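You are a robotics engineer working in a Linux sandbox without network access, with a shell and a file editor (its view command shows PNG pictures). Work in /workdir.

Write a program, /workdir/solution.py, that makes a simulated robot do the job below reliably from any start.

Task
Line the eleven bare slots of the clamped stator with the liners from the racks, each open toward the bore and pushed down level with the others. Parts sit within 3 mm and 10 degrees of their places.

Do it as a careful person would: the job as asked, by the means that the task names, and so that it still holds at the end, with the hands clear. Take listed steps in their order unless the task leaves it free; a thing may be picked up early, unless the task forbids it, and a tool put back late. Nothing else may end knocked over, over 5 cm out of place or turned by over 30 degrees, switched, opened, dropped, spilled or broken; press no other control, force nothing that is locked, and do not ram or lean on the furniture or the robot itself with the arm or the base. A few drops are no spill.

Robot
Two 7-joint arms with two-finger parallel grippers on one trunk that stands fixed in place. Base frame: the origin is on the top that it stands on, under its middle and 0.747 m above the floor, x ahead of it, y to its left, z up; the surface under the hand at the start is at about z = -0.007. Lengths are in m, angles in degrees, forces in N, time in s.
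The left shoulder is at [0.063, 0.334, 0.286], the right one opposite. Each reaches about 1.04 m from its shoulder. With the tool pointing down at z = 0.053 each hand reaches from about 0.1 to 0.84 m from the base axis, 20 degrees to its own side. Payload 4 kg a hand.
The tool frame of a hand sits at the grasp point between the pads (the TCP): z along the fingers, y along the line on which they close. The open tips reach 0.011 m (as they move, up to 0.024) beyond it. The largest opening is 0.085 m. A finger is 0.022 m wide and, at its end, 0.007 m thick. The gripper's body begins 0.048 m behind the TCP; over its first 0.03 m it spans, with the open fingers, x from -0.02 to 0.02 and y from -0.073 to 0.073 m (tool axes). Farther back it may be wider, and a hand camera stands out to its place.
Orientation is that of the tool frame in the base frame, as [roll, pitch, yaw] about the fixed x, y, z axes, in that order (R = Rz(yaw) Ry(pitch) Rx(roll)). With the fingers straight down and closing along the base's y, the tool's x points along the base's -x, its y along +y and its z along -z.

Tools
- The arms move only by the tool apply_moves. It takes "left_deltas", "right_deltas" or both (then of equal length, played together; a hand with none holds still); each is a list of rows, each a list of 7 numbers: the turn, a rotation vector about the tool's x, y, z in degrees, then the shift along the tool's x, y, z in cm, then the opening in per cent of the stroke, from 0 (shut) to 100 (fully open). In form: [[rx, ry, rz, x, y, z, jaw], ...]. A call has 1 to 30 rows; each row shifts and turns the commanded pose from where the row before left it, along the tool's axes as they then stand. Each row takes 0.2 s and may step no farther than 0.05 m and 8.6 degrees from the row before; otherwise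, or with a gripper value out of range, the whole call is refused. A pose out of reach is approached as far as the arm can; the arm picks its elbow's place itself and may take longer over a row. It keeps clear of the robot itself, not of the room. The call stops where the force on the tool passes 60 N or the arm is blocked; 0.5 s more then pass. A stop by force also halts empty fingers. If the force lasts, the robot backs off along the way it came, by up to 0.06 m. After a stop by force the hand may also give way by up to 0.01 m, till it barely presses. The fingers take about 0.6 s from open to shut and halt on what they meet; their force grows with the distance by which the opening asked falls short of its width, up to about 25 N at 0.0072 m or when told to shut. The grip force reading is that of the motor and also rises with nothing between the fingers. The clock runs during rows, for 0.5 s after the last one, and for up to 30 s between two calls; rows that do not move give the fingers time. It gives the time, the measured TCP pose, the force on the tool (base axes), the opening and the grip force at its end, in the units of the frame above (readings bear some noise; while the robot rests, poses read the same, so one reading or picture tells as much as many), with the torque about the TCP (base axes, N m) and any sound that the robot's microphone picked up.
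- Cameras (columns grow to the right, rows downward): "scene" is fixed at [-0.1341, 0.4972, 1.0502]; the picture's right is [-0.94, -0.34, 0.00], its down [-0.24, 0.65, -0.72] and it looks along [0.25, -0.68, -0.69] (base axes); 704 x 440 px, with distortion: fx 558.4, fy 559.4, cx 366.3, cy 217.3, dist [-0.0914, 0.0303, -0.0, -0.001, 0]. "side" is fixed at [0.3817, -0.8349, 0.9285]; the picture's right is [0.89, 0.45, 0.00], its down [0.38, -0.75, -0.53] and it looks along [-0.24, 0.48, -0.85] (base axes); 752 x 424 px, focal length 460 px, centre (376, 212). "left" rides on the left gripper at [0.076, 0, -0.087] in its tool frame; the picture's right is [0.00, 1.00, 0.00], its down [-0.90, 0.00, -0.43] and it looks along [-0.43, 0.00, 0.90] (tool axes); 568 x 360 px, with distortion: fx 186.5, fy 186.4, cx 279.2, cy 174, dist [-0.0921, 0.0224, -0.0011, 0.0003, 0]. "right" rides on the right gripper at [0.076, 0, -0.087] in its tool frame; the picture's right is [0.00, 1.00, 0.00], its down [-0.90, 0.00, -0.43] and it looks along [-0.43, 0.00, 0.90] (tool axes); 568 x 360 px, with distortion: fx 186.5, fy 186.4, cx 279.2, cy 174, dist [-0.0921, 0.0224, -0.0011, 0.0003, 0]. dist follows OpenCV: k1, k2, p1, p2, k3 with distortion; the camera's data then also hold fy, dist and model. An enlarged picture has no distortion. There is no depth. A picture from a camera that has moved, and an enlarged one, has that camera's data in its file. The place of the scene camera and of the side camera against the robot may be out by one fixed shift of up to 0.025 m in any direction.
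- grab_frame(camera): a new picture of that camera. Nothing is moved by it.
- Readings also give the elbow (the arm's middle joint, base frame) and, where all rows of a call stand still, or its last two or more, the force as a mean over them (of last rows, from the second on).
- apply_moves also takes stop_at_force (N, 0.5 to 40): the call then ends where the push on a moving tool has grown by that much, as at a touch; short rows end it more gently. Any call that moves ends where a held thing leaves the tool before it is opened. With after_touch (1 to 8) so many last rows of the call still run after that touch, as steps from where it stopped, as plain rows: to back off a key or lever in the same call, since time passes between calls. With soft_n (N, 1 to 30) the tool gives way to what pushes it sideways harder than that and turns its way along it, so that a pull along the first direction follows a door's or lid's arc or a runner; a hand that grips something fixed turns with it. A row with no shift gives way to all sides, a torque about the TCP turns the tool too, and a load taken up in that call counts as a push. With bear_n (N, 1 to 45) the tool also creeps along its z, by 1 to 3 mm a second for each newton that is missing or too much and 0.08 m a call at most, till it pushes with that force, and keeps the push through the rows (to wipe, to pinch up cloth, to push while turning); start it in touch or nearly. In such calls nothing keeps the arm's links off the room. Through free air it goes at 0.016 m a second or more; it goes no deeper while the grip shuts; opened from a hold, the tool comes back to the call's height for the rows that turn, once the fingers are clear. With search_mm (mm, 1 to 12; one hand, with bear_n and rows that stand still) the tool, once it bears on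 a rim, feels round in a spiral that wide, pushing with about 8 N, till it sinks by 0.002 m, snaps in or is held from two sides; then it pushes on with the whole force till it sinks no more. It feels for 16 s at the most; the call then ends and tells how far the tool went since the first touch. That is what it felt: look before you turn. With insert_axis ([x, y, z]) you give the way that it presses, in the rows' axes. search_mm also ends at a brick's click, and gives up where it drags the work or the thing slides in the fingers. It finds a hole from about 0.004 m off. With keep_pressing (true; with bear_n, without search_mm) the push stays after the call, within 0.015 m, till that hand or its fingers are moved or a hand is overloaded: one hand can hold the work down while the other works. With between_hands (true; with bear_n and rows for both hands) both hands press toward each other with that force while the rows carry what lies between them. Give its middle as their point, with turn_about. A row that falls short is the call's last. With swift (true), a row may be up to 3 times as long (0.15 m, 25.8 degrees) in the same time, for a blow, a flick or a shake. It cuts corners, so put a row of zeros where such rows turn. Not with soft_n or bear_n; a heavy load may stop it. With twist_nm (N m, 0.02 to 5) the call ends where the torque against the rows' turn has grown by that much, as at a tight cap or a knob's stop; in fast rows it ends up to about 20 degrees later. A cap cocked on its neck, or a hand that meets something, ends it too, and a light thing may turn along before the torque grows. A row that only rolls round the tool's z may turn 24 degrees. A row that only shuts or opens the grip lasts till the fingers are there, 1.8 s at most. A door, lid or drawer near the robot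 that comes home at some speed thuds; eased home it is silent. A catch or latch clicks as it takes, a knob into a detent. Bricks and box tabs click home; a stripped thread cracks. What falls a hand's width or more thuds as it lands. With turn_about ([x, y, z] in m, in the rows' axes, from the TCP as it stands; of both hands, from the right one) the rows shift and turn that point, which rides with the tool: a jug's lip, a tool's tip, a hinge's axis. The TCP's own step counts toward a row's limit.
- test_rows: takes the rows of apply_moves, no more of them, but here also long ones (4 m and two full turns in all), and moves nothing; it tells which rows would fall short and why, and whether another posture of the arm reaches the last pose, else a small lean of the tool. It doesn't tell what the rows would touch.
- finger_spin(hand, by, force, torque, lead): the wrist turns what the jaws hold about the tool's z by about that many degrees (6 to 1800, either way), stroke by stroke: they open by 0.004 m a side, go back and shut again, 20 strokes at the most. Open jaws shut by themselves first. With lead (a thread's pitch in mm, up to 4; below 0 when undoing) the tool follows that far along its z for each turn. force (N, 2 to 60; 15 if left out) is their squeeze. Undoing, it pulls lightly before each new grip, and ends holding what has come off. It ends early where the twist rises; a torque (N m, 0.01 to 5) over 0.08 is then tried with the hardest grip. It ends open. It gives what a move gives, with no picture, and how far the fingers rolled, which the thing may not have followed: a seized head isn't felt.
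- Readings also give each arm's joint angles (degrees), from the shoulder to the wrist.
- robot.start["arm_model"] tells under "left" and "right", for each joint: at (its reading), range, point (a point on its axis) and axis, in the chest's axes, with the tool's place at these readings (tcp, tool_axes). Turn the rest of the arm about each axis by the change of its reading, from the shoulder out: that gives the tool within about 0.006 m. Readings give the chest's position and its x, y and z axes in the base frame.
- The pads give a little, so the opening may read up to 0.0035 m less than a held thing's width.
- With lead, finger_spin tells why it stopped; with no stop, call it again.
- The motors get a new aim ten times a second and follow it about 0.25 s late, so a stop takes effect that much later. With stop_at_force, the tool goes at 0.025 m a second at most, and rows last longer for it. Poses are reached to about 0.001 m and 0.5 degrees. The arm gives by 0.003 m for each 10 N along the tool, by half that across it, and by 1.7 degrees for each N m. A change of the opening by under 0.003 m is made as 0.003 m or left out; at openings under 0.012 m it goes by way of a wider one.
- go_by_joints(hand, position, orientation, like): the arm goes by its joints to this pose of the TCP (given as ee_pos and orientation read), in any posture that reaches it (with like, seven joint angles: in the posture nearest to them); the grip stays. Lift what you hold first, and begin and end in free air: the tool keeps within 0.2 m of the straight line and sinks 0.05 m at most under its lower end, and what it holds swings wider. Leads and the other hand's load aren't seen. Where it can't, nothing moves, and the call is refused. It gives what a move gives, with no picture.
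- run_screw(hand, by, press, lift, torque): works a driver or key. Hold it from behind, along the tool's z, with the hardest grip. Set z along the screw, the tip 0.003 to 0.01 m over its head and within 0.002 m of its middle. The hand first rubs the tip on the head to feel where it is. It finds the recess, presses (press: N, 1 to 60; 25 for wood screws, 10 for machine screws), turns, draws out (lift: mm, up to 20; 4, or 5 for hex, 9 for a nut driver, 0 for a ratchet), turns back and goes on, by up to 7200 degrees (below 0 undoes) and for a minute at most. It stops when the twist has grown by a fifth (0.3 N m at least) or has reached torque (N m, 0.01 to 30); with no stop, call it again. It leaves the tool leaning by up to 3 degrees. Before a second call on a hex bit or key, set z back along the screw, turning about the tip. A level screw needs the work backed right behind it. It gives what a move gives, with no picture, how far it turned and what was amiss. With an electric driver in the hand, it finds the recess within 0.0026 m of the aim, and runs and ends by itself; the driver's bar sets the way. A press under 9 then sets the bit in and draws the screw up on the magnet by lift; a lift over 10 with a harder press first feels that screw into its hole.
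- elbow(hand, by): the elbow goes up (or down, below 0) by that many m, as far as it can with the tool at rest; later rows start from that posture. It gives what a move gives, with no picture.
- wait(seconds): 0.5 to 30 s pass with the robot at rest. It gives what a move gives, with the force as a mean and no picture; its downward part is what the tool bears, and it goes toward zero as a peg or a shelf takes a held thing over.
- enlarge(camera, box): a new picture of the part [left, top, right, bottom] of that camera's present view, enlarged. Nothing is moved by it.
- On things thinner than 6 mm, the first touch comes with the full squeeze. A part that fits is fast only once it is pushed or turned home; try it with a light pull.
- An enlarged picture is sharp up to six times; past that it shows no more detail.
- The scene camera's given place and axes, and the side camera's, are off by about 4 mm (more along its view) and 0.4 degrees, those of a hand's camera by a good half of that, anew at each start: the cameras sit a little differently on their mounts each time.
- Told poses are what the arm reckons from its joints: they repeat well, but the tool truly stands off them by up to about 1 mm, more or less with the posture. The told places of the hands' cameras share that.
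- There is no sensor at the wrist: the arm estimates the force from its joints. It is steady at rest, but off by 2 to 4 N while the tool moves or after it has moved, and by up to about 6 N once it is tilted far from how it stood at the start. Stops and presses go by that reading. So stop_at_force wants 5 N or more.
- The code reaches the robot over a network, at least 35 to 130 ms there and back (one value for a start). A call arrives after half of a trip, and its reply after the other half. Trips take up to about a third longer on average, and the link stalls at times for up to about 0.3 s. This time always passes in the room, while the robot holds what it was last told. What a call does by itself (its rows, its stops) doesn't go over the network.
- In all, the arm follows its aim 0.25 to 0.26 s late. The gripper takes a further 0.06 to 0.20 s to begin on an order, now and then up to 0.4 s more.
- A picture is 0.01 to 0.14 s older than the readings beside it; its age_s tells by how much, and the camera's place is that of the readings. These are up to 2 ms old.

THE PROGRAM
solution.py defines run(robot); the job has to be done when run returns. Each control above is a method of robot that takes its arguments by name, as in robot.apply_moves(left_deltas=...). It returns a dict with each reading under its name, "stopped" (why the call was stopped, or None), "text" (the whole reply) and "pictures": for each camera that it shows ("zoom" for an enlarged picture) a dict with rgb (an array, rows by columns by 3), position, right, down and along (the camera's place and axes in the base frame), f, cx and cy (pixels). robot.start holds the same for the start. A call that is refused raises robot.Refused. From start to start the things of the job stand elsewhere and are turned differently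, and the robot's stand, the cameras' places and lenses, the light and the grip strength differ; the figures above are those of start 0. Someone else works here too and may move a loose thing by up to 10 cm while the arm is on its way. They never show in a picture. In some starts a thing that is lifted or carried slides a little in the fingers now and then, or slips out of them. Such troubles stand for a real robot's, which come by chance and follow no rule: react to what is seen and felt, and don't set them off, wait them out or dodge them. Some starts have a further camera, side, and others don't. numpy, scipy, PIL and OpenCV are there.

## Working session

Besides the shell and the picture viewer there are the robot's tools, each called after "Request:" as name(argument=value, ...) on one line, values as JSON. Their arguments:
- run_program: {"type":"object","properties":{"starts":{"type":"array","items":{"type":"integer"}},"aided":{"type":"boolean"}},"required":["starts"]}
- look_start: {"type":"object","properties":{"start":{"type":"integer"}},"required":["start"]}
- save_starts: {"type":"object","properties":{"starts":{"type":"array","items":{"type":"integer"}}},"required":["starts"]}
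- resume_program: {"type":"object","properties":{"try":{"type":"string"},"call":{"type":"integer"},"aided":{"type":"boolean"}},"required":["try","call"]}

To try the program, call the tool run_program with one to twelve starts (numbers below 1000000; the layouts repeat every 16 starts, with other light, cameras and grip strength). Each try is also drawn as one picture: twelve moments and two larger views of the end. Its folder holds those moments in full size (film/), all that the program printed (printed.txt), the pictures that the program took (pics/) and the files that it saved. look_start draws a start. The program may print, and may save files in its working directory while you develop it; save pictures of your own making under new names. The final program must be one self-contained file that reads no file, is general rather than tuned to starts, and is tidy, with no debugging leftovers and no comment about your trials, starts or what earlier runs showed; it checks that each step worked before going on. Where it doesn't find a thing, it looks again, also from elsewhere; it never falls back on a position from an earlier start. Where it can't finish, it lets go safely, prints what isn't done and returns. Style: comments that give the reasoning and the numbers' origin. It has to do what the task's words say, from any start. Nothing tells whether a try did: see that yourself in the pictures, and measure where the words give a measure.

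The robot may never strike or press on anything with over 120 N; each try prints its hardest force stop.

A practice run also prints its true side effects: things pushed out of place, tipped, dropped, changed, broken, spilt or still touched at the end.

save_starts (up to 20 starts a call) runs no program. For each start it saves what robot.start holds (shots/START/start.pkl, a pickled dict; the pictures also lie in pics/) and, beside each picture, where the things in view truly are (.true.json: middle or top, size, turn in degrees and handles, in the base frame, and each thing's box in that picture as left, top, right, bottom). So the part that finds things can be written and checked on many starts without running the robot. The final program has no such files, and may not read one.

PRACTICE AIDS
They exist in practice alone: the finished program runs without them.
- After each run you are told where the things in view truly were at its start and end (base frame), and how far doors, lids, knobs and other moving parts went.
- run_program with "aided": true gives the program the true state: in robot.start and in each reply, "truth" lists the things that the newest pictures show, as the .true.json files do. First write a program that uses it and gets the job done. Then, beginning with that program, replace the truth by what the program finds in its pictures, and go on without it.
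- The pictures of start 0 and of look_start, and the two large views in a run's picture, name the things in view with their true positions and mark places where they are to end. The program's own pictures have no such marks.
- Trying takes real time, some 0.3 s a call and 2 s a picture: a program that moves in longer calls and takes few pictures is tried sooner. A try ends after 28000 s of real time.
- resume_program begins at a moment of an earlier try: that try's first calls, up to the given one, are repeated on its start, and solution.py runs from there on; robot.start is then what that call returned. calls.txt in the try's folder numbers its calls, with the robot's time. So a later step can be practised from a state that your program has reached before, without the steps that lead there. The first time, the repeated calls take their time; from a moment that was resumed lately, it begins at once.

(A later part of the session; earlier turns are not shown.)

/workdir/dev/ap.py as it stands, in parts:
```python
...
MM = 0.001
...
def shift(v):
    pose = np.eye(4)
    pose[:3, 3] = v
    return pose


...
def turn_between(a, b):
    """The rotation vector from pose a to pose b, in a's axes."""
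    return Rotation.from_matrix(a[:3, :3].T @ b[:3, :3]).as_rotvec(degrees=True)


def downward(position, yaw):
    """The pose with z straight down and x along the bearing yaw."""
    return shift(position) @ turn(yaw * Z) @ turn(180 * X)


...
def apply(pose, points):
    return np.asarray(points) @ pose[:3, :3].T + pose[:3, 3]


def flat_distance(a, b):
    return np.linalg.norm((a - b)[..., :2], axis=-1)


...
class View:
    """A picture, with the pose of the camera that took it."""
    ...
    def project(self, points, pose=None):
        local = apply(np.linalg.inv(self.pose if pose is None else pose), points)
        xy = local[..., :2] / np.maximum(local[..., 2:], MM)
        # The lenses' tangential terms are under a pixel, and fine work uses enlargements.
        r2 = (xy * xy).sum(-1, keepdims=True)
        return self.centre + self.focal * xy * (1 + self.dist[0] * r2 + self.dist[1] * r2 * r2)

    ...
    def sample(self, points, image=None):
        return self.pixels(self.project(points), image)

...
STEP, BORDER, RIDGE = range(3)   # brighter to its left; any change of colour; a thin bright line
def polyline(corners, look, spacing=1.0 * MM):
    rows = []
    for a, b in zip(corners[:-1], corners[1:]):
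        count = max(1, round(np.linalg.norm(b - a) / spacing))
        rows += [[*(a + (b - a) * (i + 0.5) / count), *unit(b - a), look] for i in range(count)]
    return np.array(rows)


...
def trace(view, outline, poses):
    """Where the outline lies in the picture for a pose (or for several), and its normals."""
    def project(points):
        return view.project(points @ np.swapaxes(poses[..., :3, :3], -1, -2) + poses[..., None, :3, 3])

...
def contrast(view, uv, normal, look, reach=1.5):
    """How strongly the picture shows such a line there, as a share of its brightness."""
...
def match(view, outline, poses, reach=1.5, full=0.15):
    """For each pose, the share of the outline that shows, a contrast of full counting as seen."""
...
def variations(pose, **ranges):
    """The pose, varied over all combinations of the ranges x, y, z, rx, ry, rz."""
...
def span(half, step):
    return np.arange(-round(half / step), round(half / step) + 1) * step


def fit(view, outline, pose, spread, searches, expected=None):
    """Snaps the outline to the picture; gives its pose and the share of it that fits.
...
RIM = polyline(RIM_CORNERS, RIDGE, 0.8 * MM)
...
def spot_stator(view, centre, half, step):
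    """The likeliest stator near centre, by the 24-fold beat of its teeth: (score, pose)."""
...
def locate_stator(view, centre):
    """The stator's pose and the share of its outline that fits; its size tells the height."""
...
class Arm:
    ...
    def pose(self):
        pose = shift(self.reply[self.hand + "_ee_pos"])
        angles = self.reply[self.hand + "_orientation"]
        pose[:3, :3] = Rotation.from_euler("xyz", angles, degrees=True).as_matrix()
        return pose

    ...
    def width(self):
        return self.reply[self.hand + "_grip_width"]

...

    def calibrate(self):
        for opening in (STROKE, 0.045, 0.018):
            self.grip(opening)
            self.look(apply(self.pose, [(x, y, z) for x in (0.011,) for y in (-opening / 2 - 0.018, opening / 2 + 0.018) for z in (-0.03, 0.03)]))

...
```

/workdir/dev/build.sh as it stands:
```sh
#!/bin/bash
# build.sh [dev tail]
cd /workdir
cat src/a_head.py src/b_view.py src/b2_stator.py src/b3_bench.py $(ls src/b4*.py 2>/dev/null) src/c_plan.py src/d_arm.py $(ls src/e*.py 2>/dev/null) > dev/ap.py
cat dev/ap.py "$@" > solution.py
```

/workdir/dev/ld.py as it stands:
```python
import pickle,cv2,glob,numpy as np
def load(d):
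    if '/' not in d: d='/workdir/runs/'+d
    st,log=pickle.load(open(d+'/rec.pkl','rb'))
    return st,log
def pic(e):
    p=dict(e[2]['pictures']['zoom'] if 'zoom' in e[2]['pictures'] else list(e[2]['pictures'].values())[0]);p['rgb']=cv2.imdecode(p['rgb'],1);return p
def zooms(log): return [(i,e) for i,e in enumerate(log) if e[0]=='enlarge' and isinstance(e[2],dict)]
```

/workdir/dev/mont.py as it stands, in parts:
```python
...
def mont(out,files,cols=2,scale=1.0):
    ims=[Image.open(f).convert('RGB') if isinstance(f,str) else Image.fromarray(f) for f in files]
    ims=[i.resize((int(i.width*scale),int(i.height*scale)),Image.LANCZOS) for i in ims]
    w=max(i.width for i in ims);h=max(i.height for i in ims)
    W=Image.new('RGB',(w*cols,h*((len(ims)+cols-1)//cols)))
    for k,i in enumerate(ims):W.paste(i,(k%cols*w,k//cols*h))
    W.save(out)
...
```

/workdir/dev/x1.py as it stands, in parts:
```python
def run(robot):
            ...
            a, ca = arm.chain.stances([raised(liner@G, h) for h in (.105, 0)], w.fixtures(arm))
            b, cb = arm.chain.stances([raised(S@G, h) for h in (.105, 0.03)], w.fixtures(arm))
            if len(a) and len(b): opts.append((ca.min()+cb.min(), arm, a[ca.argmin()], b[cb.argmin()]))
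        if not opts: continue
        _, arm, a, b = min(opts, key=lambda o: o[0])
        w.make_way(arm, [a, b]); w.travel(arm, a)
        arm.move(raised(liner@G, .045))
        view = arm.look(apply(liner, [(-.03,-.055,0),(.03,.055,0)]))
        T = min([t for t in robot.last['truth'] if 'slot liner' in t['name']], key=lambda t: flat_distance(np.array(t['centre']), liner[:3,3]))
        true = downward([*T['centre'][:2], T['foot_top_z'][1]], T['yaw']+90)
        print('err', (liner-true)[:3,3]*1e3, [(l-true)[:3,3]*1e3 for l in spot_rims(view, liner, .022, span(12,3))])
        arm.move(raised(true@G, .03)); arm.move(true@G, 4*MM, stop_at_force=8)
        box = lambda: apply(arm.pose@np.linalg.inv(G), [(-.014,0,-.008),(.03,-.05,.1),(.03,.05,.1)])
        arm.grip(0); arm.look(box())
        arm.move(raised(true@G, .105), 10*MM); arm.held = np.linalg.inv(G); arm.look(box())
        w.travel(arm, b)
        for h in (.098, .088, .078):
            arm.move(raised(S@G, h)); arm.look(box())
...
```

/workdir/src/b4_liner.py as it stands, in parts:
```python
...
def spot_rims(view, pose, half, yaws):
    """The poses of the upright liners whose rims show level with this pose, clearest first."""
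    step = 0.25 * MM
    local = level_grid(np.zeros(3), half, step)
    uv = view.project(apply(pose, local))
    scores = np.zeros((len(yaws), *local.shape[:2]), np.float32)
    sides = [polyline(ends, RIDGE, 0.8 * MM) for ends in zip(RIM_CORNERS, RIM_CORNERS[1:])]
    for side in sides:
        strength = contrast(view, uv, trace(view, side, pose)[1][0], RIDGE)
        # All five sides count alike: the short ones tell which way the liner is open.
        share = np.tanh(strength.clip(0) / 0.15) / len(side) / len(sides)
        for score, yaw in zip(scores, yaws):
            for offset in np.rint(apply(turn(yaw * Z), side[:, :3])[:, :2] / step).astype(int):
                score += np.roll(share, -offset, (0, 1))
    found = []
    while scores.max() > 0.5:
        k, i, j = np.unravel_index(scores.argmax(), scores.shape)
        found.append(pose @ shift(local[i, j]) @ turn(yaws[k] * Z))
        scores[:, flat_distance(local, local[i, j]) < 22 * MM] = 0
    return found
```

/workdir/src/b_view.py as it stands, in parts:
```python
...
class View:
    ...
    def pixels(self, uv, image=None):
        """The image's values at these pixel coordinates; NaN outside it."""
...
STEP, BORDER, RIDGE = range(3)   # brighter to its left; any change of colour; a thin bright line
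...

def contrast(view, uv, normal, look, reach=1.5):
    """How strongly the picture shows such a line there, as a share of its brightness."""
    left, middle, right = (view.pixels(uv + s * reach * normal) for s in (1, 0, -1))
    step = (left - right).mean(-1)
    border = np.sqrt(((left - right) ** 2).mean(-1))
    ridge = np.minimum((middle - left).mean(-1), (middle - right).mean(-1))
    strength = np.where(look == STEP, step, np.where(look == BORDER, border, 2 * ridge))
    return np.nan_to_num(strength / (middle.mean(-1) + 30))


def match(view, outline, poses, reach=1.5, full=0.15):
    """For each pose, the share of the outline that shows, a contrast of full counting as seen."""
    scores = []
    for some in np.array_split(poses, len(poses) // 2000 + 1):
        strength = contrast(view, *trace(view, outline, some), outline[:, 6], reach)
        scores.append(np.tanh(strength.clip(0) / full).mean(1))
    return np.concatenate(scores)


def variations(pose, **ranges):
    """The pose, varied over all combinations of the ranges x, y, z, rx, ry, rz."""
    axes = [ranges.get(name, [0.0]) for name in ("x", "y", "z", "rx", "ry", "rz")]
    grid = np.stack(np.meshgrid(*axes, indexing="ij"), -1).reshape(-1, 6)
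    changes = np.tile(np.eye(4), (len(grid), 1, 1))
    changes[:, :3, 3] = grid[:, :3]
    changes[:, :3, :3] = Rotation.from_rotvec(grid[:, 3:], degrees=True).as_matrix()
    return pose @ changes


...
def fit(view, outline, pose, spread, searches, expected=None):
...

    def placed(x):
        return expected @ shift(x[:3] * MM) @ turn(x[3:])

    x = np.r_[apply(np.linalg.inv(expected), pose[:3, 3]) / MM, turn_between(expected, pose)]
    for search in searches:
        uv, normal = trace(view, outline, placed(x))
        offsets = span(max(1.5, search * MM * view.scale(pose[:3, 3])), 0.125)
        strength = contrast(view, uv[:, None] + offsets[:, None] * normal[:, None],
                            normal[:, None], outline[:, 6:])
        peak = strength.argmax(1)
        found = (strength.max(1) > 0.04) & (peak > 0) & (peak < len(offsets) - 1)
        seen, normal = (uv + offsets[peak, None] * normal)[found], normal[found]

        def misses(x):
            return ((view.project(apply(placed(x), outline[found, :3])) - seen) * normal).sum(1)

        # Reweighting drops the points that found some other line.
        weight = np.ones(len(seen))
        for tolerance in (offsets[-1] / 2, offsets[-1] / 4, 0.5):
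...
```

View /workdir/pics/m.png

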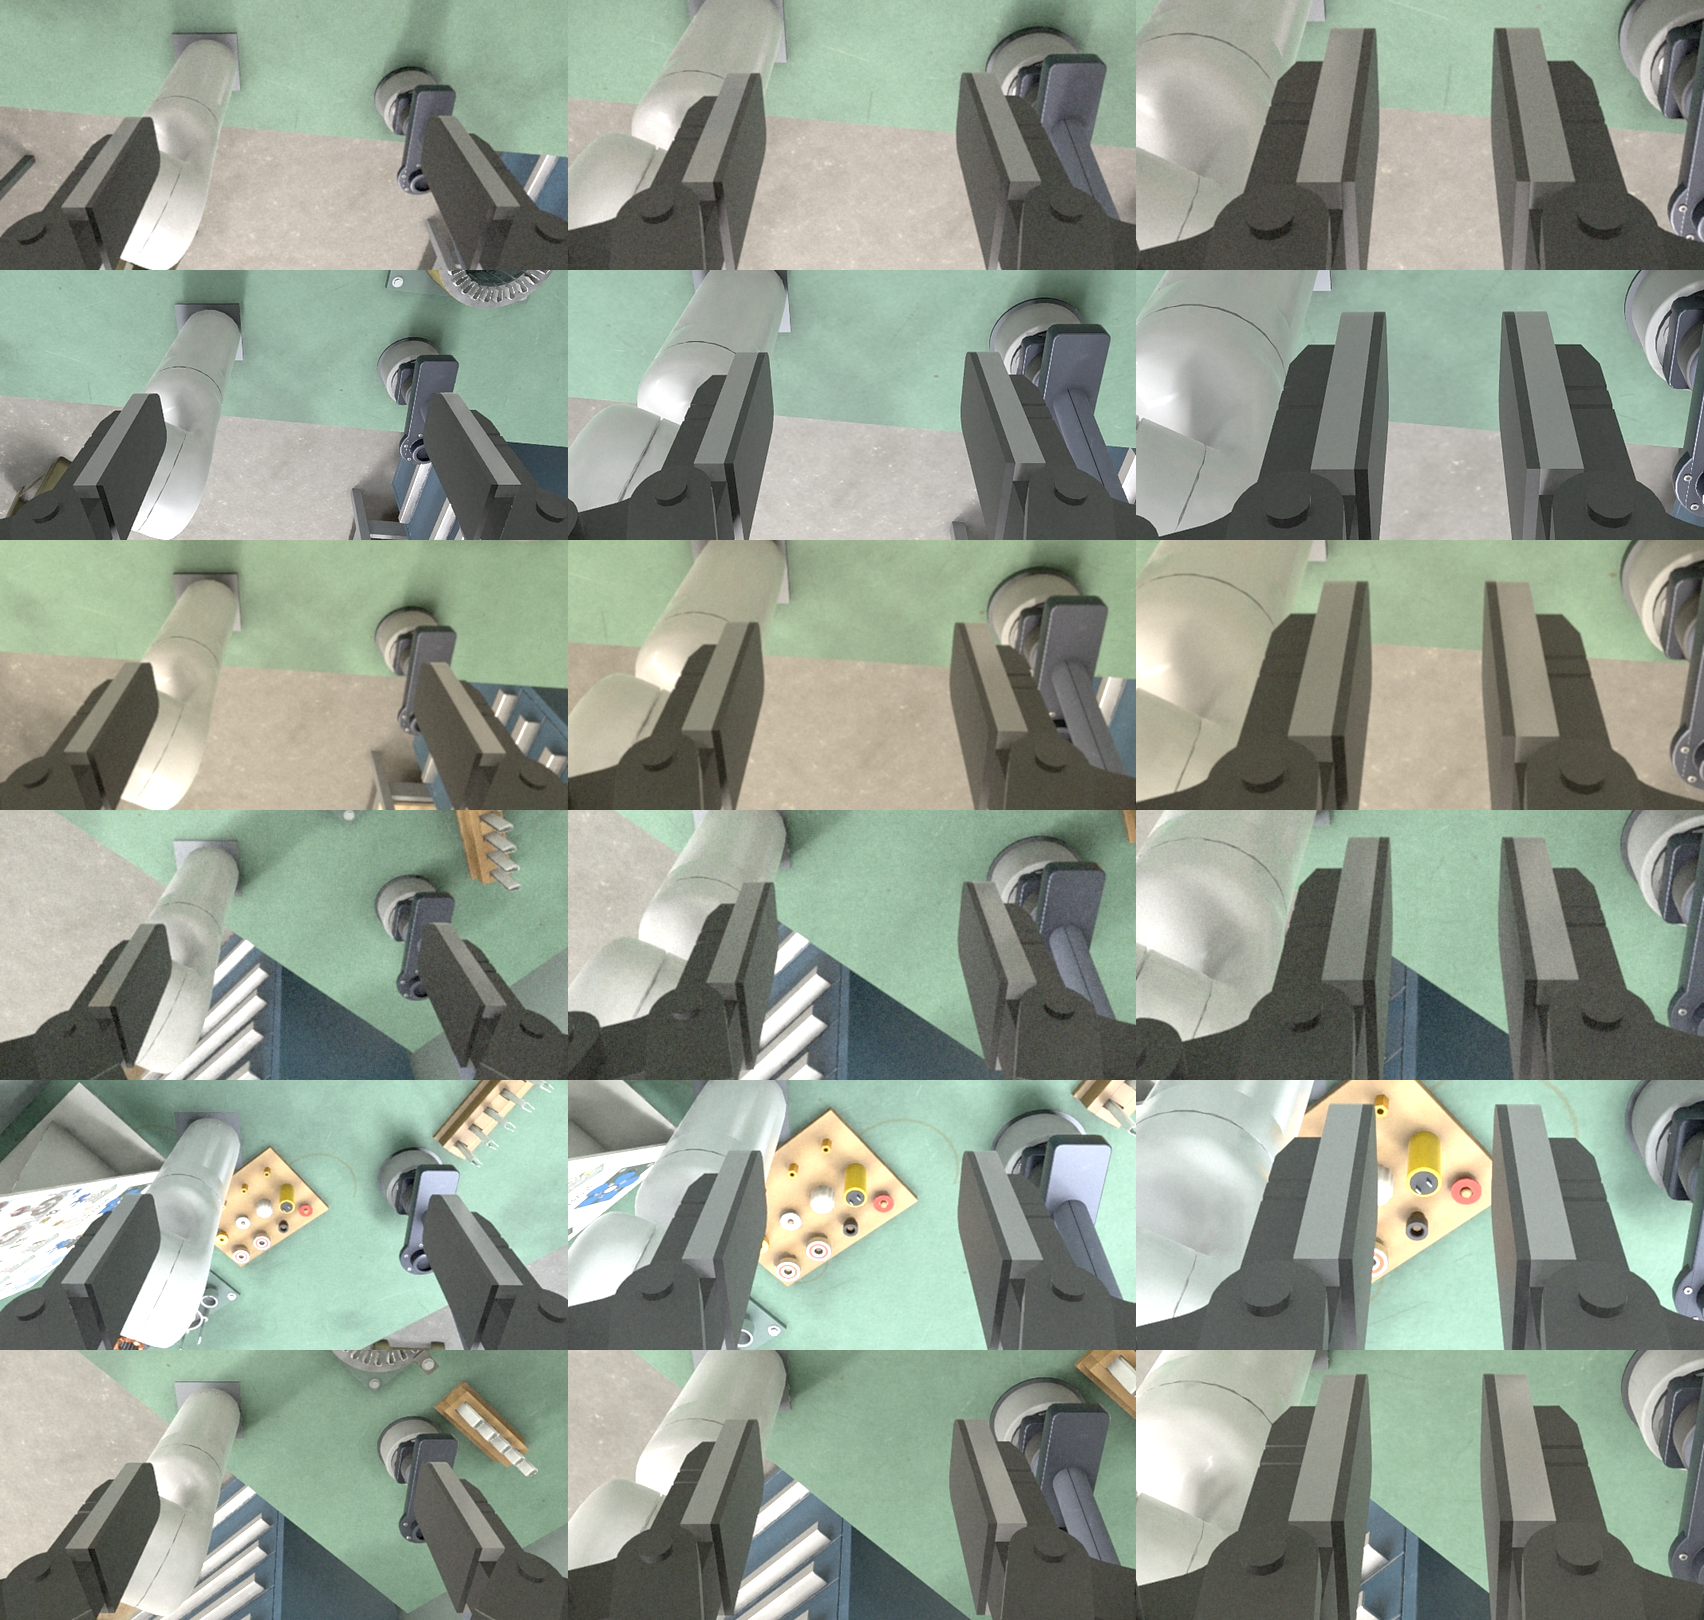

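```bash
cd /workdir && cat >> dev/ld.py <<'E'
from scipy.spatial.transform import Rotation as _R
def toolpose(r,h):
    P=np.eye(4);P[:3,3]=r[h+'_ee_pos'];P[:3,:3]=_R.from_euler('xyz',r[h+'_orientation'],degrees=True).as_matrix();return P
def before(log,i):
    while not(isinstance(log[i][2],dict) and 'time' in log[i][2]):i-=1
    return log[i][2]
def draw(view,items,up=2,gain=1.0,crop=None):
    im=cv2.resize((view.rgb*gain).clip(0,255).astype(np.uint8),None,fx=up,fy=up,interpolation=cv2.INTER_CUBIC)
    for pts,col in items:
        for u,v in view.project(pts)*up:
            if 0<=u<im.shape[1] and 0<=v<im.shape[0]: im[int(v),int(u)]=col
    if crop is not None:
        uv=view.project(crop)*up;lo=np.maximum(uv.min(0)-20,0).astype(int);hi=(uv.max(0)+20).astype(int);im=im[lo[1]:hi[1],lo[0]:hi[0]]
    return np.ascontiguousarray(im)
E
cat > dev/t10.py <<'E'
from ap import *;from ld import *;from mont import mont
np.set_printoptions(precision=2,suppress=True,linewidth=200)
def pads(w,t,a=1.25,b=7.6,L=37.5):
    parts=[]
    for s in(-1,1):
        def line(p,q,look):
            e=MM*np.array([(x,s*(w/2+y),t+z) for x,y,z in (p,q)]);return polyline(e[::s],look)
        parts+=[line((11,a,-1),(11,a,-L+1),STEP),line((11,b,-L+1),(11,b,-10),STEP),line((11,0,0),(11,b,0),BORDER),line((11,a,-L),(11,b,-L),BORDER),line((10,0,0),(-10,0,0),BORDER),line((-11,0,-1),(-11,0,-L+1),BORDER)]
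    return parts
ims=[];RES=[]
for d in('010_start0','010_start4','010_start10','010_start7','009_start8','009_start9'):
    st,log=load(d);M={}
    for k,(i,e) in enumerate([z for z in zooms(log) if 'calibrate' in z[1][2]['who']]):
        h=e[1]['camera'];r=log[i-1][2];T=toolpose(r,h);v=View(pic(e))
        parts=pads(r[h+'_grip_width']*1e3,[10.5,20.8,23.5][k%3]);o=np.vstack(parts)
        c=variations(T,x=span(8*MM,MM),y=span(7*MM,.7*MM),z=span(8*MM,MM));sc=match(v,o[::3],c,reach=3,full=.5)
        P,sh=fit(v,o,c[sc.argmax()],(3,3,3,.25,.25,.25),(1,.6,.4),expected=T)
        E=T@np.linalg.inv(P)@v.pose
        print(d,h,k%3,round(sh,2),(E-v.pose)[:3,3]@T[:3,:3]*1e3,turn_between(P,T),end=' |' if k%3<2 else '\n')
        if k%3==0:M[h]=np.linalg.inv(v.pose)@E
        if k<3 and len(ims)<6:ims.append(draw(v,[(apply(P,o[:,:3]),(255,0,0))],1,1.6))
        res=[]
        for p in parts:
            uv,n=trace(v,p,P);off=span(3,.125);s=contrast(v,uv[:,None]+off[:,None]*n[:,None],n[:,None],p[:,6:]);res.append(np.median(off[s.argmax(1)]))
        RES.append(res)
    i,e=zooms(log)[8];h=e[1]['camera'];tz=[t for t in st['truth'] if 'slot liner' in t['name']][0]['foot_top_z'][1]-.004
    for m in(np.eye(4),M[h]):
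        v=View(pic(e),m);c=spot_stator(v,v.pose[:3,3]*(1,1,0)+.075*Z,.12,.002)[1]
        print('  dz',(locate_stator(v,c[:3,3])[0][2,3]-tz)*1e3)
print(np.median(np.array(RES).reshape(-1,3,12),0))
mont('pics/m.png',ims,3,1)
E
python3 dev/t10.py
```

```text
010_start0 left 0 0.56 [-3.61 -1.68  5.13] [-0.05  0.08 -0.17] |010_start0 left 1 0.7 [-4.14 -1.37  3.91] [-0.1   0.2   0.06] |010_start0 left 2 0.67 [-4.82 -1.27  5.19] [-0.08  0.07  0.08]
010_start0 right 0 0.53 [-0.35  4.04 -2.9 ] [ 0.03 -0.02  0.33] |010_start0 right 1 0.69 [-0.76  2.98 -3.38] [ 0.01  0.02 -0.13] |010_start0 right 2 0.53 [-2.68  2.84  2.91] [-0.02  0.26 -0.17]
  dz -1.6544162782852894
  dz 1.2675378734029186
010_start4 left 0 0.53 [-0.38 -2.91  5.04] [ 0.18 -0.04 -0.33] |010_start4 left 1 0.68 [-0.82 -2.35  3.41] [ 0.03 -0.08  0.1 ] |010_start4 left 2 0.29 [ 1.8  -4.65  3.44] [-0.61 -0.12 -0.62]
010_start4 right 0 0.64 [0.38 1.41 0.89] [ 0.07 -0.01  0.07] |010_start4 right 1 0.64 [0.33 1.3  1.23] [ 0.1  -0.06 -0.09] |010_start4 right 2 0.67 [-2.03  1.29  3.12] [0.01 0.05 0.05]
  dz 2.811070760012191
  dz 1.9462593466853806
010_start10 left 0 0.62 [ 0.18 -0.38  2.53] [ 0.07  0.13 -0.13] |010_start10 left 1 0.67 [ 0.02 -0.    2.99] [ 0.26 -0.   -0.03] |010_start10 left 2 0.37 [ 2.51 -1.39  5.08] [-0.05 -0.48 -0.53]
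010_start10 right 0 0.64 [-0.51 -0.43  1.92] [0.07 0.17 0.23] |010_start10 right 1 0.64 [-0.62 -0.48  2.14] [0.07 0.11 0.17] |010_start10 right 2 0.67 [-2.04 -0.39  4.64] [ 0.04 -0.01  0.27]
  dz 2.766845973277421
  dz 0.6480510396261602
010_start7 left 0 0.45 [ 0.93 -3.76 -1.02] [-0.11  0.09  0.01] |010_start7 left 1 0.64 [-0.06 -3.   -2.76] [0.01 0.02 0.08] |010_start7 left 2 0.32 [ 2.41 -5.66 -2.2 ] [-0.61 -0.05 -0.88]
010_start7 right 0 0.54 [ 0.32 -0.07 -0.13] [0.18 0.01 0.35] |010_start7 right 1 0.43 [ 1.6   0.49 -1.17] [ 0.57 -0.1   0.08] |010_start7 right 2 0.65 [-1.32 -0.49 -0.46] [ 0.38 -0.13 -0.11]
  dz -0.3897829461997765
  dz 0.5429265125156124
009_start8 left 0 0.58 [-4.79 -1.35  4.  ] [ 0.13  0.07 -0.23] |009_start8 left 1 0.67 [-4.86 -0.99  3.9 ] [ 0.18 -0.01 -0.01] |009_start8 left 2 0.59 [-5.21 -1.07  5.43] [ 0.2  -0.09 -0.1 ]
009_start8 right 0 0.6 [ 1.51 -1.41  0.56] [0.16 0.08 0.11] |009_start8 right 1 0.69 [ 1.49 -1.35  0.04] [0.09 0.08 0.18] |009_start8 right 2 0.68 [-0.68 -1.23  2.64] [0.12 0.08 0.21]
  dz 1.1780502271031001
  dz 0.49854847472563524
009_start9 left 0 0.51 [-1.9   0.43  0.63] [ 0.14 -0.05 -0.35] |009_start9 left 1 0.68 [-3.23  0.51  0.38] [ 0.   -0.    0.06] |009_start9 left 2 0.62 [-3.31  0.54  0.92] [ 0.02 -0.11  0.03]
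009_start9 right 0 0.53 [-2.22  0.62  2.78] [-0.12 -0.05  0.53] |009_start9 right 1 0.56 [-2.51 -0.07  2.91] [ 0.01 -0.08 -0.1 ] |009_start9 right 2 0.66 [-3.99 -0.    2.95] [ 0.05 -0.05 -0.07]
  dz 1.4097757511701143
  dz 0.8556554153838075
[[-0.06  3.   -1.31  0.16 -0.09  0.41 -0.19  3.   -1.84  0.66 -0.44  0.47]
 [ 0.    3.    0.09  0.31 -0.06  0.03  0.    0.81 -1.31  0.31  0.03  0.  ]
 [ 0.25  0.19 -0.19  0.    0.03 -0.12  0.16 -0.38  0.38  0.   -0.34 -0.16]]
```

```bash
cd /workdir && cat > dev/t11.py <<'E'
from ap import *;from ld import *;from mont import mont
st,log=load('010_start4');ims=[]
for k,(i,e) in enumerate([z for z in zooms(log) if 'calibrate' in z[1][2]['who']][3:]):
    h=e[1]['camera'];r=log[i-1][2];T=toolpose(r,h);v=View(pic(e));w=r[h+'_grip_width']
    v.pose=shift(T[:3,:3]@np.array([.35,1.3,1.1])*MM)@v.pose
    for s in(-1,1):
        z,y=np.meshgrid(np.arange(30,-35,-.1)*MM,np.arange(-5,15,.1)*MM,indexing='ij')
        im=np.nan_to_num(v.sample(apply(T,np.stack([0*y+.011,s*(w/2+y),z],-1)))*2).clip(0,255).astype(np.uint8)
        im[::50,::3]=(255,0,0);im[::5,::50]=(255,0,0);ims.append(im)
mont('pics/m.png',ims,6,1.3)
E
python3 dev/t11.py
```

```text
(no output)
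```

View /workdir/pics/m.png

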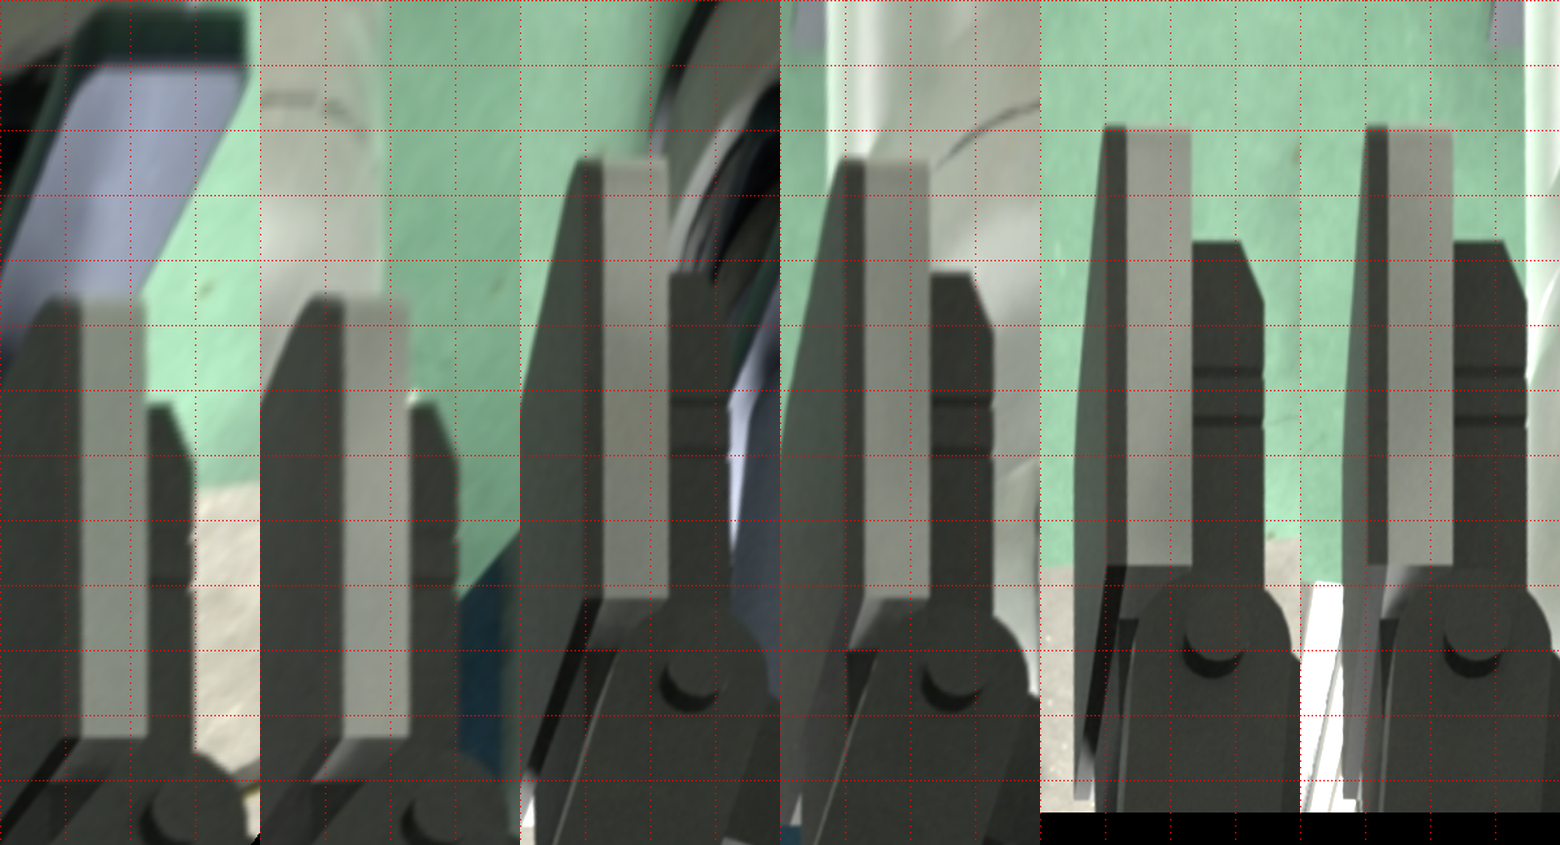

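```bash
cd /workdir && python3 - <<'E'
p='dev/t10.py';s=open(p).read()
s=s.replace("a=1.25,b=7.6,L=37.5","a=1.5,b=6.5,L=34").replace("[10.5,20.8,23.5]","[10.5,21.0,23.5]")
s=s.replace("print(np.median(np.array(RES)","""    for i,e in zooms(log)[16::6]:
        h=e[1]['camera'];v=View(pic(e),M[h]);T=toolpose(before(log,i),h)
        for t in e[2]['truth']:
            if 'slot liner' not in t['name'] or flat_distance(np.array(t['centre']),T[:3,3])>.05:continue
            true=downward([*t['centre'][:2],t['foot_top_z'][1]],t['yaw']+90)
            c=variations(true,x=span(4*MM,.25*MM),y=span(3*MM,.25*MM));sc=match(v,RIM,c,2)
            P,sh=fit(v,RIM,c[sc.argmax()],(5,5,.01,.01,.01,5),(.6,.4));P2,sh2=fit(v,RIM,P,(50,50,50,.01,.01,5),(.6,.4))
            E=np.linalg.inv(true)@P;print('    liner',round(sc.max(),2),round(sh,2),E[:3,3]*1e3,turn_between(true,P)[2].round(1),(np.linalg.inv(true)@P2)[:3,3]*1e3)
print(np.median(np.array(RES)""")
open(p,'w').write(s)
E
python3 dev/t10.py
```

```text
010_start0 left 0 0.61 [-3.58 -1.25  7.61] [-0.12  0.08  0.11] |010_start0 left 1 0.64 [-3.74 -1.33  7.28] [-0.07  0.11  0.05] |010_start0 left 2 0.78 [-4.41 -1.3   7.18] [-0.08  0.5   0.08]
010_start0 right 0 0.46 [-0.32  3.36 -0.04] [ 0.06  0.03 -0.03] |010_start0 right 1 0.63 [-0.84  3.12 -0.15] [ 0.04  0.24 -0.08] |010_start0 right 2 0.74 [-1.87  3.19  0.42] [ 0.07  0.46 -0.03]
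  dz -1.6544162782852894
  dz -1.609074454823528
    liner 0.97 1.0 [0.73 1.27 0.  ] -0.6 [-0.18  0.77  1.66]
    liner 0.93 1.0 [ 0.54  0.53 -0.  ] -0.5 [ 0.77  0.56 -0.42]
    liner 0.61 0.69 [ 1.36 -0.16  0.  ] -0.1 [0.66 0.1  1.3 ]
    liner 0.91 1.0 [1.92 1.03 0.  ] -0.1 [-0.36  0.19  2.23]
    liner 0.81 1.0 [2.13 0.06 0.  ] -0.6 [1.02 0.02 1.07]
    liner 0.74 0.85 [ 2.08 -1.01  0.  ] 0.2 [ 1.17 -0.75  0.88]
010_start4 left 0 0.61 [-0.51 -2.62  6.75] [-0.12  0.11  0.04] |010_start4 left 1 0.74 [-0.77 -2.37  6.63] [0.02 0.1  0.1 ] |010_start4 left 2 0.78 [-0.03 -2.34  6.16] [ 0.   -0.03  0.14]
010_start4 right 0 0.59 [0.24 1.32 4.14] [0.04 0.17 0.04] |010_start4 right 1 0.68 [0.5  1.07 3.77] [ 0.01  0.07 -0.18] |010_start4 right 2 0.71 [-1.23  1.18  4.84] [ 0.02  0.42 -0.07]
  dz 2.811070760012191
  dz -1.4942717793566125
    liner 1.0 1.0 [1.6  1.22 0.  ] 0.1 [1.01 0.95 1.07]
    liner 0.89 1.0 [ 2.42  0.11 -0.  ] 0.3 [ 2.99  0.13 -1.03]
    liner 0.99 0.98 [2.07 1.49 0.  ] 0.3 [0.22 0.86 1.81]
    liner 0.99 1.0 [1.87 0.3  0.  ] 0.2 [0.76 0.27 1.07]
    liner 0.97 1.0 [ 2.39 -0.59  0.  ] -0.2 [ 0.87 -0.16  1.46]
010_start10 left 0 0.62 [ 0.22 -0.29  2.66] [ 0.08  0.12 -0.11] |010_start10 left 1 0.6 [0.12 0.07 2.81] [ 0.28  0.04 -0.  ] |010_start10 left 2 0.71 [-0.15  0.11  5.07] [ 0.3   0.47 -0.01]
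010_start10 right 0 0.61 [-0.46 -0.72  2.03] [-0.01  0.14  0.14] |010_start10 right 1 0.77 [-0.45 -0.7   4.8 ] [-0.    0.22  0.08] |010_start10 right 2 0.78 [-1.49 -0.37  5.77] [0.05 0.34 0.26]
  dz 2.766845973277421
  dz 0.547433441894854
    liner 0.99 1.0 [-0.14  0.79 -0.  ] -0.6 [ 0.38  1.   -0.95]
    liner 0.86 0.85 [ 0.41  0.8  -0.  ] -0.3 [ 2.31  0.68 -3.56]
    liner 0.98 1.0 [-0.01  0.05 -0.  ] -0.6 [ 0.88 -0.4  -1.67]
    liner 0.76 1.0 [-0.02  0.41 -0.  ] -0.2 [ 1.82  0.36 -1.89]
    liner 0.89 0.98 [ 0.61 -0.4  -0.  ] -0.1 [ 1.39 -0.67 -0.79]
010_start7 left 0 0.52 [ 0.06 -3.13  0.94] [-0.1   0.12  0.08] |010_start7 left 1 0.67 [ 0.08 -2.9   0.44] [0.02 0.16 0.16] |010_start7 left 2 0.64 [ 0.01 -2.91 -0.2 ] [0.09 0.41 0.06]
010_start7 right 0 0.56 [ 0.39 -0.6   0.54] [0.04 0.03 0.16] |010_start7 right 1 0.74 [ 0.17 -0.83  0.63] [ 0.2   0.11 -0.15] |010_start7 right 2 0.75 [-0.82 -0.69  1.44] [ 0.27  0.27 -0.13]
  dz -0.3897829461997765
  dz -1.465021224581073
    liner 0.97 1.0 [ 1.22 -0.02 -0.  ] 0.3 [ 1.81  0.   -1.09]
    liner 0.82 1.0 [ 0.88 -0.12  0.  ] 0.6 [0.15 0.18 1.36]
009_start8 left 0 0.59 [-4.7  -1.2   4.14] [ 0.16  0.03 -0.18] |009_start8 left 1 0.71 [-4.78 -1.03  6.89] [ 0.17  0.13 -0.03] |009_start8 left 2 0.79 [-4.88 -1.02  6.68] [ 0.23  0.29 -0.08]
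009_start8 right 0 0.63 [ 1.5  -1.76  0.62] [0.07 0.08 0.02] |009_start8 right 1 0.63 [ 1.37 -1.54  3.33] [-0.02  0.3   0.16] |009_start8 right 2 0.67 [ 0.1  -1.35  4.38] [0.09 0.45 0.17]
  dz 1.1780502271031001
  dz 0.47165778436680794
009_start9 left 0 0.62 [-2.71  0.32  3.6 ] [-0.19  0.05  0.07] |009_start9 left 1 0.7 [-3.34  0.53  3.51] [-0.05  0.27  0.13] |009_start9 left 2 0.7 [-2.83  0.69  3.11] [0.05 0.18 0.08]
009_start9 right 0 0.58 [-2.27 -0.02  1.2 ] [0.05 0.06 0.08] |009_start9 right 1 0.71 [-2.54 -0.18  4.45] [-0.01  0.08 -0.14] |009_start9 right 2 0.75 [-3.25  0.    5.02] [ 0.04  0.19 -0.05]
  dz 1.4097757511701143
  dz -2.2765448270775783
[[-0.94 -0.19 -0.12  0.   -3.    0.5  -0.88 -0.31 -0.25  0.12 -2.84  0.47]
 [-0.75 -0.38 -0.69  0.   -2.88  0.38 -0.66 -0.38 -0.47  0.12 -2.53  0.34]
 [-0.38 -0.44 -0.75  0.12 -1.34  0.41 -0.38 -0.44 -0.94  0.25 -1.25  0.44]]
```

```bash
cd /workdir && python3 - <<'E'
p='src/b_view.py';s=open(p).read()
a=s.index('def contrast');b=s.index('def variations')
s=s[:a]+'''def contrast(view, uv, normal, look, reach=1.5):
    """How strongly the picture shows such a line there, and how bright it is, in grey levels."""
    left, middle, right = (view.pixels(uv + s * reach * normal) for s in (1, 0, -1))
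    step = (left - right).mean(-1)
    border = np.sqrt(((left - right) ** 2).mean(-1))
    ridge = np.minimum((middle - left).mean(-1), (middle - right).mean(-1))
    strength = np.where(look == STEP, step, np.where(look == BORDER, border, 2 * ridge))
    return np.nan_to_num(strength), np.nan_to_num(middle.mean(-1))


def clarity(view, uv, normal, look, reach=1.5, full=0.15):
    """From 0 for no such line to 1 for one whose contrast is well over full times its brightness."""
    strength, brightness = contrast(view, uv, normal, look, reach)
    return np.tanh(strength.clip(0) / (brightness + 30) / full)   # 30 mutes the grain in the dark


def match(view, outline, poses, **options):
    """For each pose, the share of the outline that the picture shows."""
    return np.concatenate([clarity(view, *trace(view, outline, some), outline[:, 6], **options).mean(1)
                           for some in np.array_split(poses, len(poses) // 2000 + 1)])


'''+s[b:]
s=s.replace('''        strength = contrast(view, uv[:, None] + offsets[:, None] * normal[:, None],
                            normal[:, None], outline[:, 6:])''','''        strength, _ = contrast(view, uv[:, None] + offsets[:, None] * normal[:, None],
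                               normal[:, None], outline[:, 6:])''').replace("strength.max(1) > 0.04","strength.max(1) > 4")
open(p,'w').write(s)
p='src/b4_liner.py';s=open(p).read()
s=s.replace('''        strength = contrast(view, uv, trace(view, side, pose)[1][0], RIDGE)
''','').replace("np.tanh(strength.clip(0) / 0.15) /","clarity(view, uv, trace(view, side, pose)[1][0], RIDGE, 2) /")
open(p,'w').write(s)
p='dev/t10.py';s=open(p).read()
s=s.replace("a=1.5,b=6.5,L=34","a=1.5,b=6.5,L=34").replace("[10.5,21.0,23.5]","[7.3,17.8,20.3]").replace("line((10,0,0),(-10,0,0),BORDER),","").replace("s=contrast(v,uv[:,None]+off[:,None]*n[:,None],n[:,None],p[:,6:])","s=contrast(v,uv[:,None]+off[:,None]*n[:,None],n[:,None],p[:,6:])[0]").replace("match(v,RIM,c,2)","match(v,RIM,c,reach=2)")
open(p,'w').write(s)
E
dev/build.sh; python3 dev/t10.py
```

```text
010_start0 left 0 0.96 [-3.68 -1.32  4.12] [-0.08  0.26  0.06] |010_start0 left 1 0.93 [-4.06 -1.27  3.64] [-0.1   0.42  0.13] |010_start0 left 2 0.94 [-4.56 -1.3   3.79] [-0.08  0.64  0.07]
010_start0 right 0 0.9 [-0.18  3.61 -3.21] [ 0.09 -0.05 -0.01] |010_start0 right 1 0.95 [-0.52  3.04 -3.52] [ 0.07  0.13 -0.18] |010_start0 right 2 0.93 [-1.85  2.99 -2.72] [ 0.01  0.42 -0.11]
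  dz -2.7985296872480996
  dz 0.43048376346818684
    liner 0.87 1.0 [-1.14  0.4  -0.  ] -0.5 [-0.18  0.93 -1.72]
    liner 0.74 0.94 [-1.31  0.46 -0.  ] -0.5 [ 0.77  0.71 -3.79]
    liner 0.61 0.67 [-0.46  0.65 -0.  ] -0.4 [-0.01  0.48 -0.84]
    liner 0.97 1.0 [-0.13  0.02 -0.  ] -0.1 [ 0.79  0.36 -0.89]
    liner 0.68 1.0 [ 0.04  0.1  -0.  ] -0.6 [ 2.1   0.17 -2.  ]
    liner 0.7 0.79 [ 0.    0.07 -0.  ] 0.0 [ 2.45 -0.66 -2.39]
010_start4 left 0 0.93 [-0.24 -2.39  3.53] [-0.01 -0.02  0.13] |010_start4 left 1 0.98 [-0.54 -2.28  3.3 ] [0.   0.04 0.19] |010_start4 left 2 0.96 [-0.1  -2.32  2.93] [ 0.05 -0.01  0.11]
010_start4 right 0 0.96 [0.48 1.42 0.94] [0.07 0.06 0.07] |010_start4 right 1 0.97 [0.48 1.29 0.61] [0.02 0.06 0.01] |010_start4 right 2 0.88 [-1.25  1.35  1.56] [0.04 0.46 0.04]
  dz 1.7505894230896435
  dz 0.7641482499226998
    liner 0.94 1.0 [-0.22  0.36 -0.  ] 0.1 [ 1.01  0.95 -2.26]
    liner 0.86 0.81 [ 0.6   0.03 -0.  ] 0.3 [ 2.97  0.14 -4.34]
    liner 0.99 1.0 [-0.04  0.39 -0.  ] 0.1 [ 1.25  0.84 -1.25]
    liner 0.99 1.0 [-0.21  0.22 -0.  ] 0.2 [ 1.98  0.28 -2.12]
    liner 0.98 1.0 [ 0.29  0.35 -0.  ] 0.1 [ 1.9  -0.11 -1.57]
010_start10 left 0 0.96 [ 0.34 -0.09  2.33] [ 0.18  0.13 -0.03] |010_start10 left 1 0.96 [-0.07  0.12  2.02] [0.28 0.32 0.02] |010_start10 left 2 0.98 [-0.17  0.23  1.88] [0.34 0.47 0.04]
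010_start10 right 0 0.95 [-0.34 -0.59  1.87] [0.01 0.19 0.18] |010_start10 right 1 0.95 [-0.49 -0.51  1.53] [0.04 0.25 0.19] |010_start10 right 2 0.93 [-1.64 -0.35  2.33] [0.07 0.49 0.27]
  dz 1.5368147035248332
  dz -0.48115716284742593
    liner 1.0 1.0 [ 0.03  0.77 -0.  ] -0.6 [ 0.54  0.98 -0.96]
    liner 0.87 0.88 [ 0.57  0.8  -0.  ] -0.3 [ 2.44  0.7  -3.5 ]
    liner 0.95 1.0 [ 0.14  0.09 -0.  ] -0.6 [ 0.94 -0.31 -1.51]
    liner 0.83 1.0 [ 0.18  0.44 -0.  ] -0.2 [ 2.06  0.39 -1.92]
    liner 0.86 1.0 [ 0.74 -0.36 -0.  ] -0.1 [ 1.34 -0.56 -0.61]
010_start7 left 0 0.95 [ 0.33 -3.   -2.41] [-0.04  0.06  0.13] |010_start7 left 1 0.89 [ 0.09 -3.09 -2.73] [0.03 0.19 0.02] |010_start7 left 2 0.87 [-0.1  -3.14 -3.16] [ 0.03  0.36 -0.04]
010_start7 right 0 0.95 [ 0.41 -0.66 -2.27] [ 0.36  0.02 -0.16] |010_start7 right 1 0.98 [ 0.27 -0.65 -2.81] [ 0.33  0.09 -0.15] |010_start7 right 2 0.93 [-0.94 -0.53 -2.01] [ 0.34  0.37 -0.09]
  dz -1.5775883857501865
  dz 0.766045934855103
    liner 0.64 0.71 [-0.47 -0.18 -0.  ] 0.3 [ 1.88 -0.03 -4.43]
    liner 0.92 1.0 [-0.83  0.59 -0.  ] 0.6 [ 0.25  0.14 -2.05]
009_start8 left 0 0.94 [-4.58 -1.1   4.06] [ 0.18  0.03 -0.11] |009_start8 left 1 0.95 [-4.78 -1.01  3.52] [ 0.2   0.2  -0.06] |009_start8 left 2 0.98 [-4.86 -1.03  3.58] [ 0.22  0.24 -0.09]
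009_start8 right 0 0.97 [ 1.71 -1.47  0.47] [0.12 0.05 0.11] |009_start8 right 1 0.97 [ 1.76 -1.32 -0.03] [0.12 0.16 0.17] |009_start8 right 2 0.89 [ 0.06 -1.3   1.15] [0.11 0.48 0.18]
  dz -0.006263791405045072
  dz -0.4948957219214206
009_start9 left 0 0.98 [-2.46  0.58  0.37] [-0.06 -0.05  0.15] |009_start9 left 1 0.94 [-3.13  0.52  0.31] [-0.02  0.17  0.1 ] |009_start9 left 2 0.94 [-2.89  0.6  -0.11] [0.02 0.2  0.06]
009_start9 right 0 0.97 [-2.13 -0.05  1.25] [ 0.06 -0.04 -0.04] |009_start9 right 1 0.98 [-2.56 -0.01  1.11] [ 0.06  0.14 -0.09] |009_start9 right 2 0.91 [-3.47 -0.04  1.64] [ 0.06  0.35 -0.12]
  dz 0.21640184959255404
  dz -0.07912446954896901
[[-0.25 -0.06  0.    0.06 -0.06 -0.12  0.    0.12  0.   -0.12 -0.12 -0.12]
 [-0.38  0.    0.    0.   -0.06 -0.12 -0.12  0.09  0.03  0.   -0.12 -0.06]
 [-0.12 -0.06  0.12  0.    0.   -0.12  0.    0.12  0.06 -0.06 -0.12 -0.19]]
```

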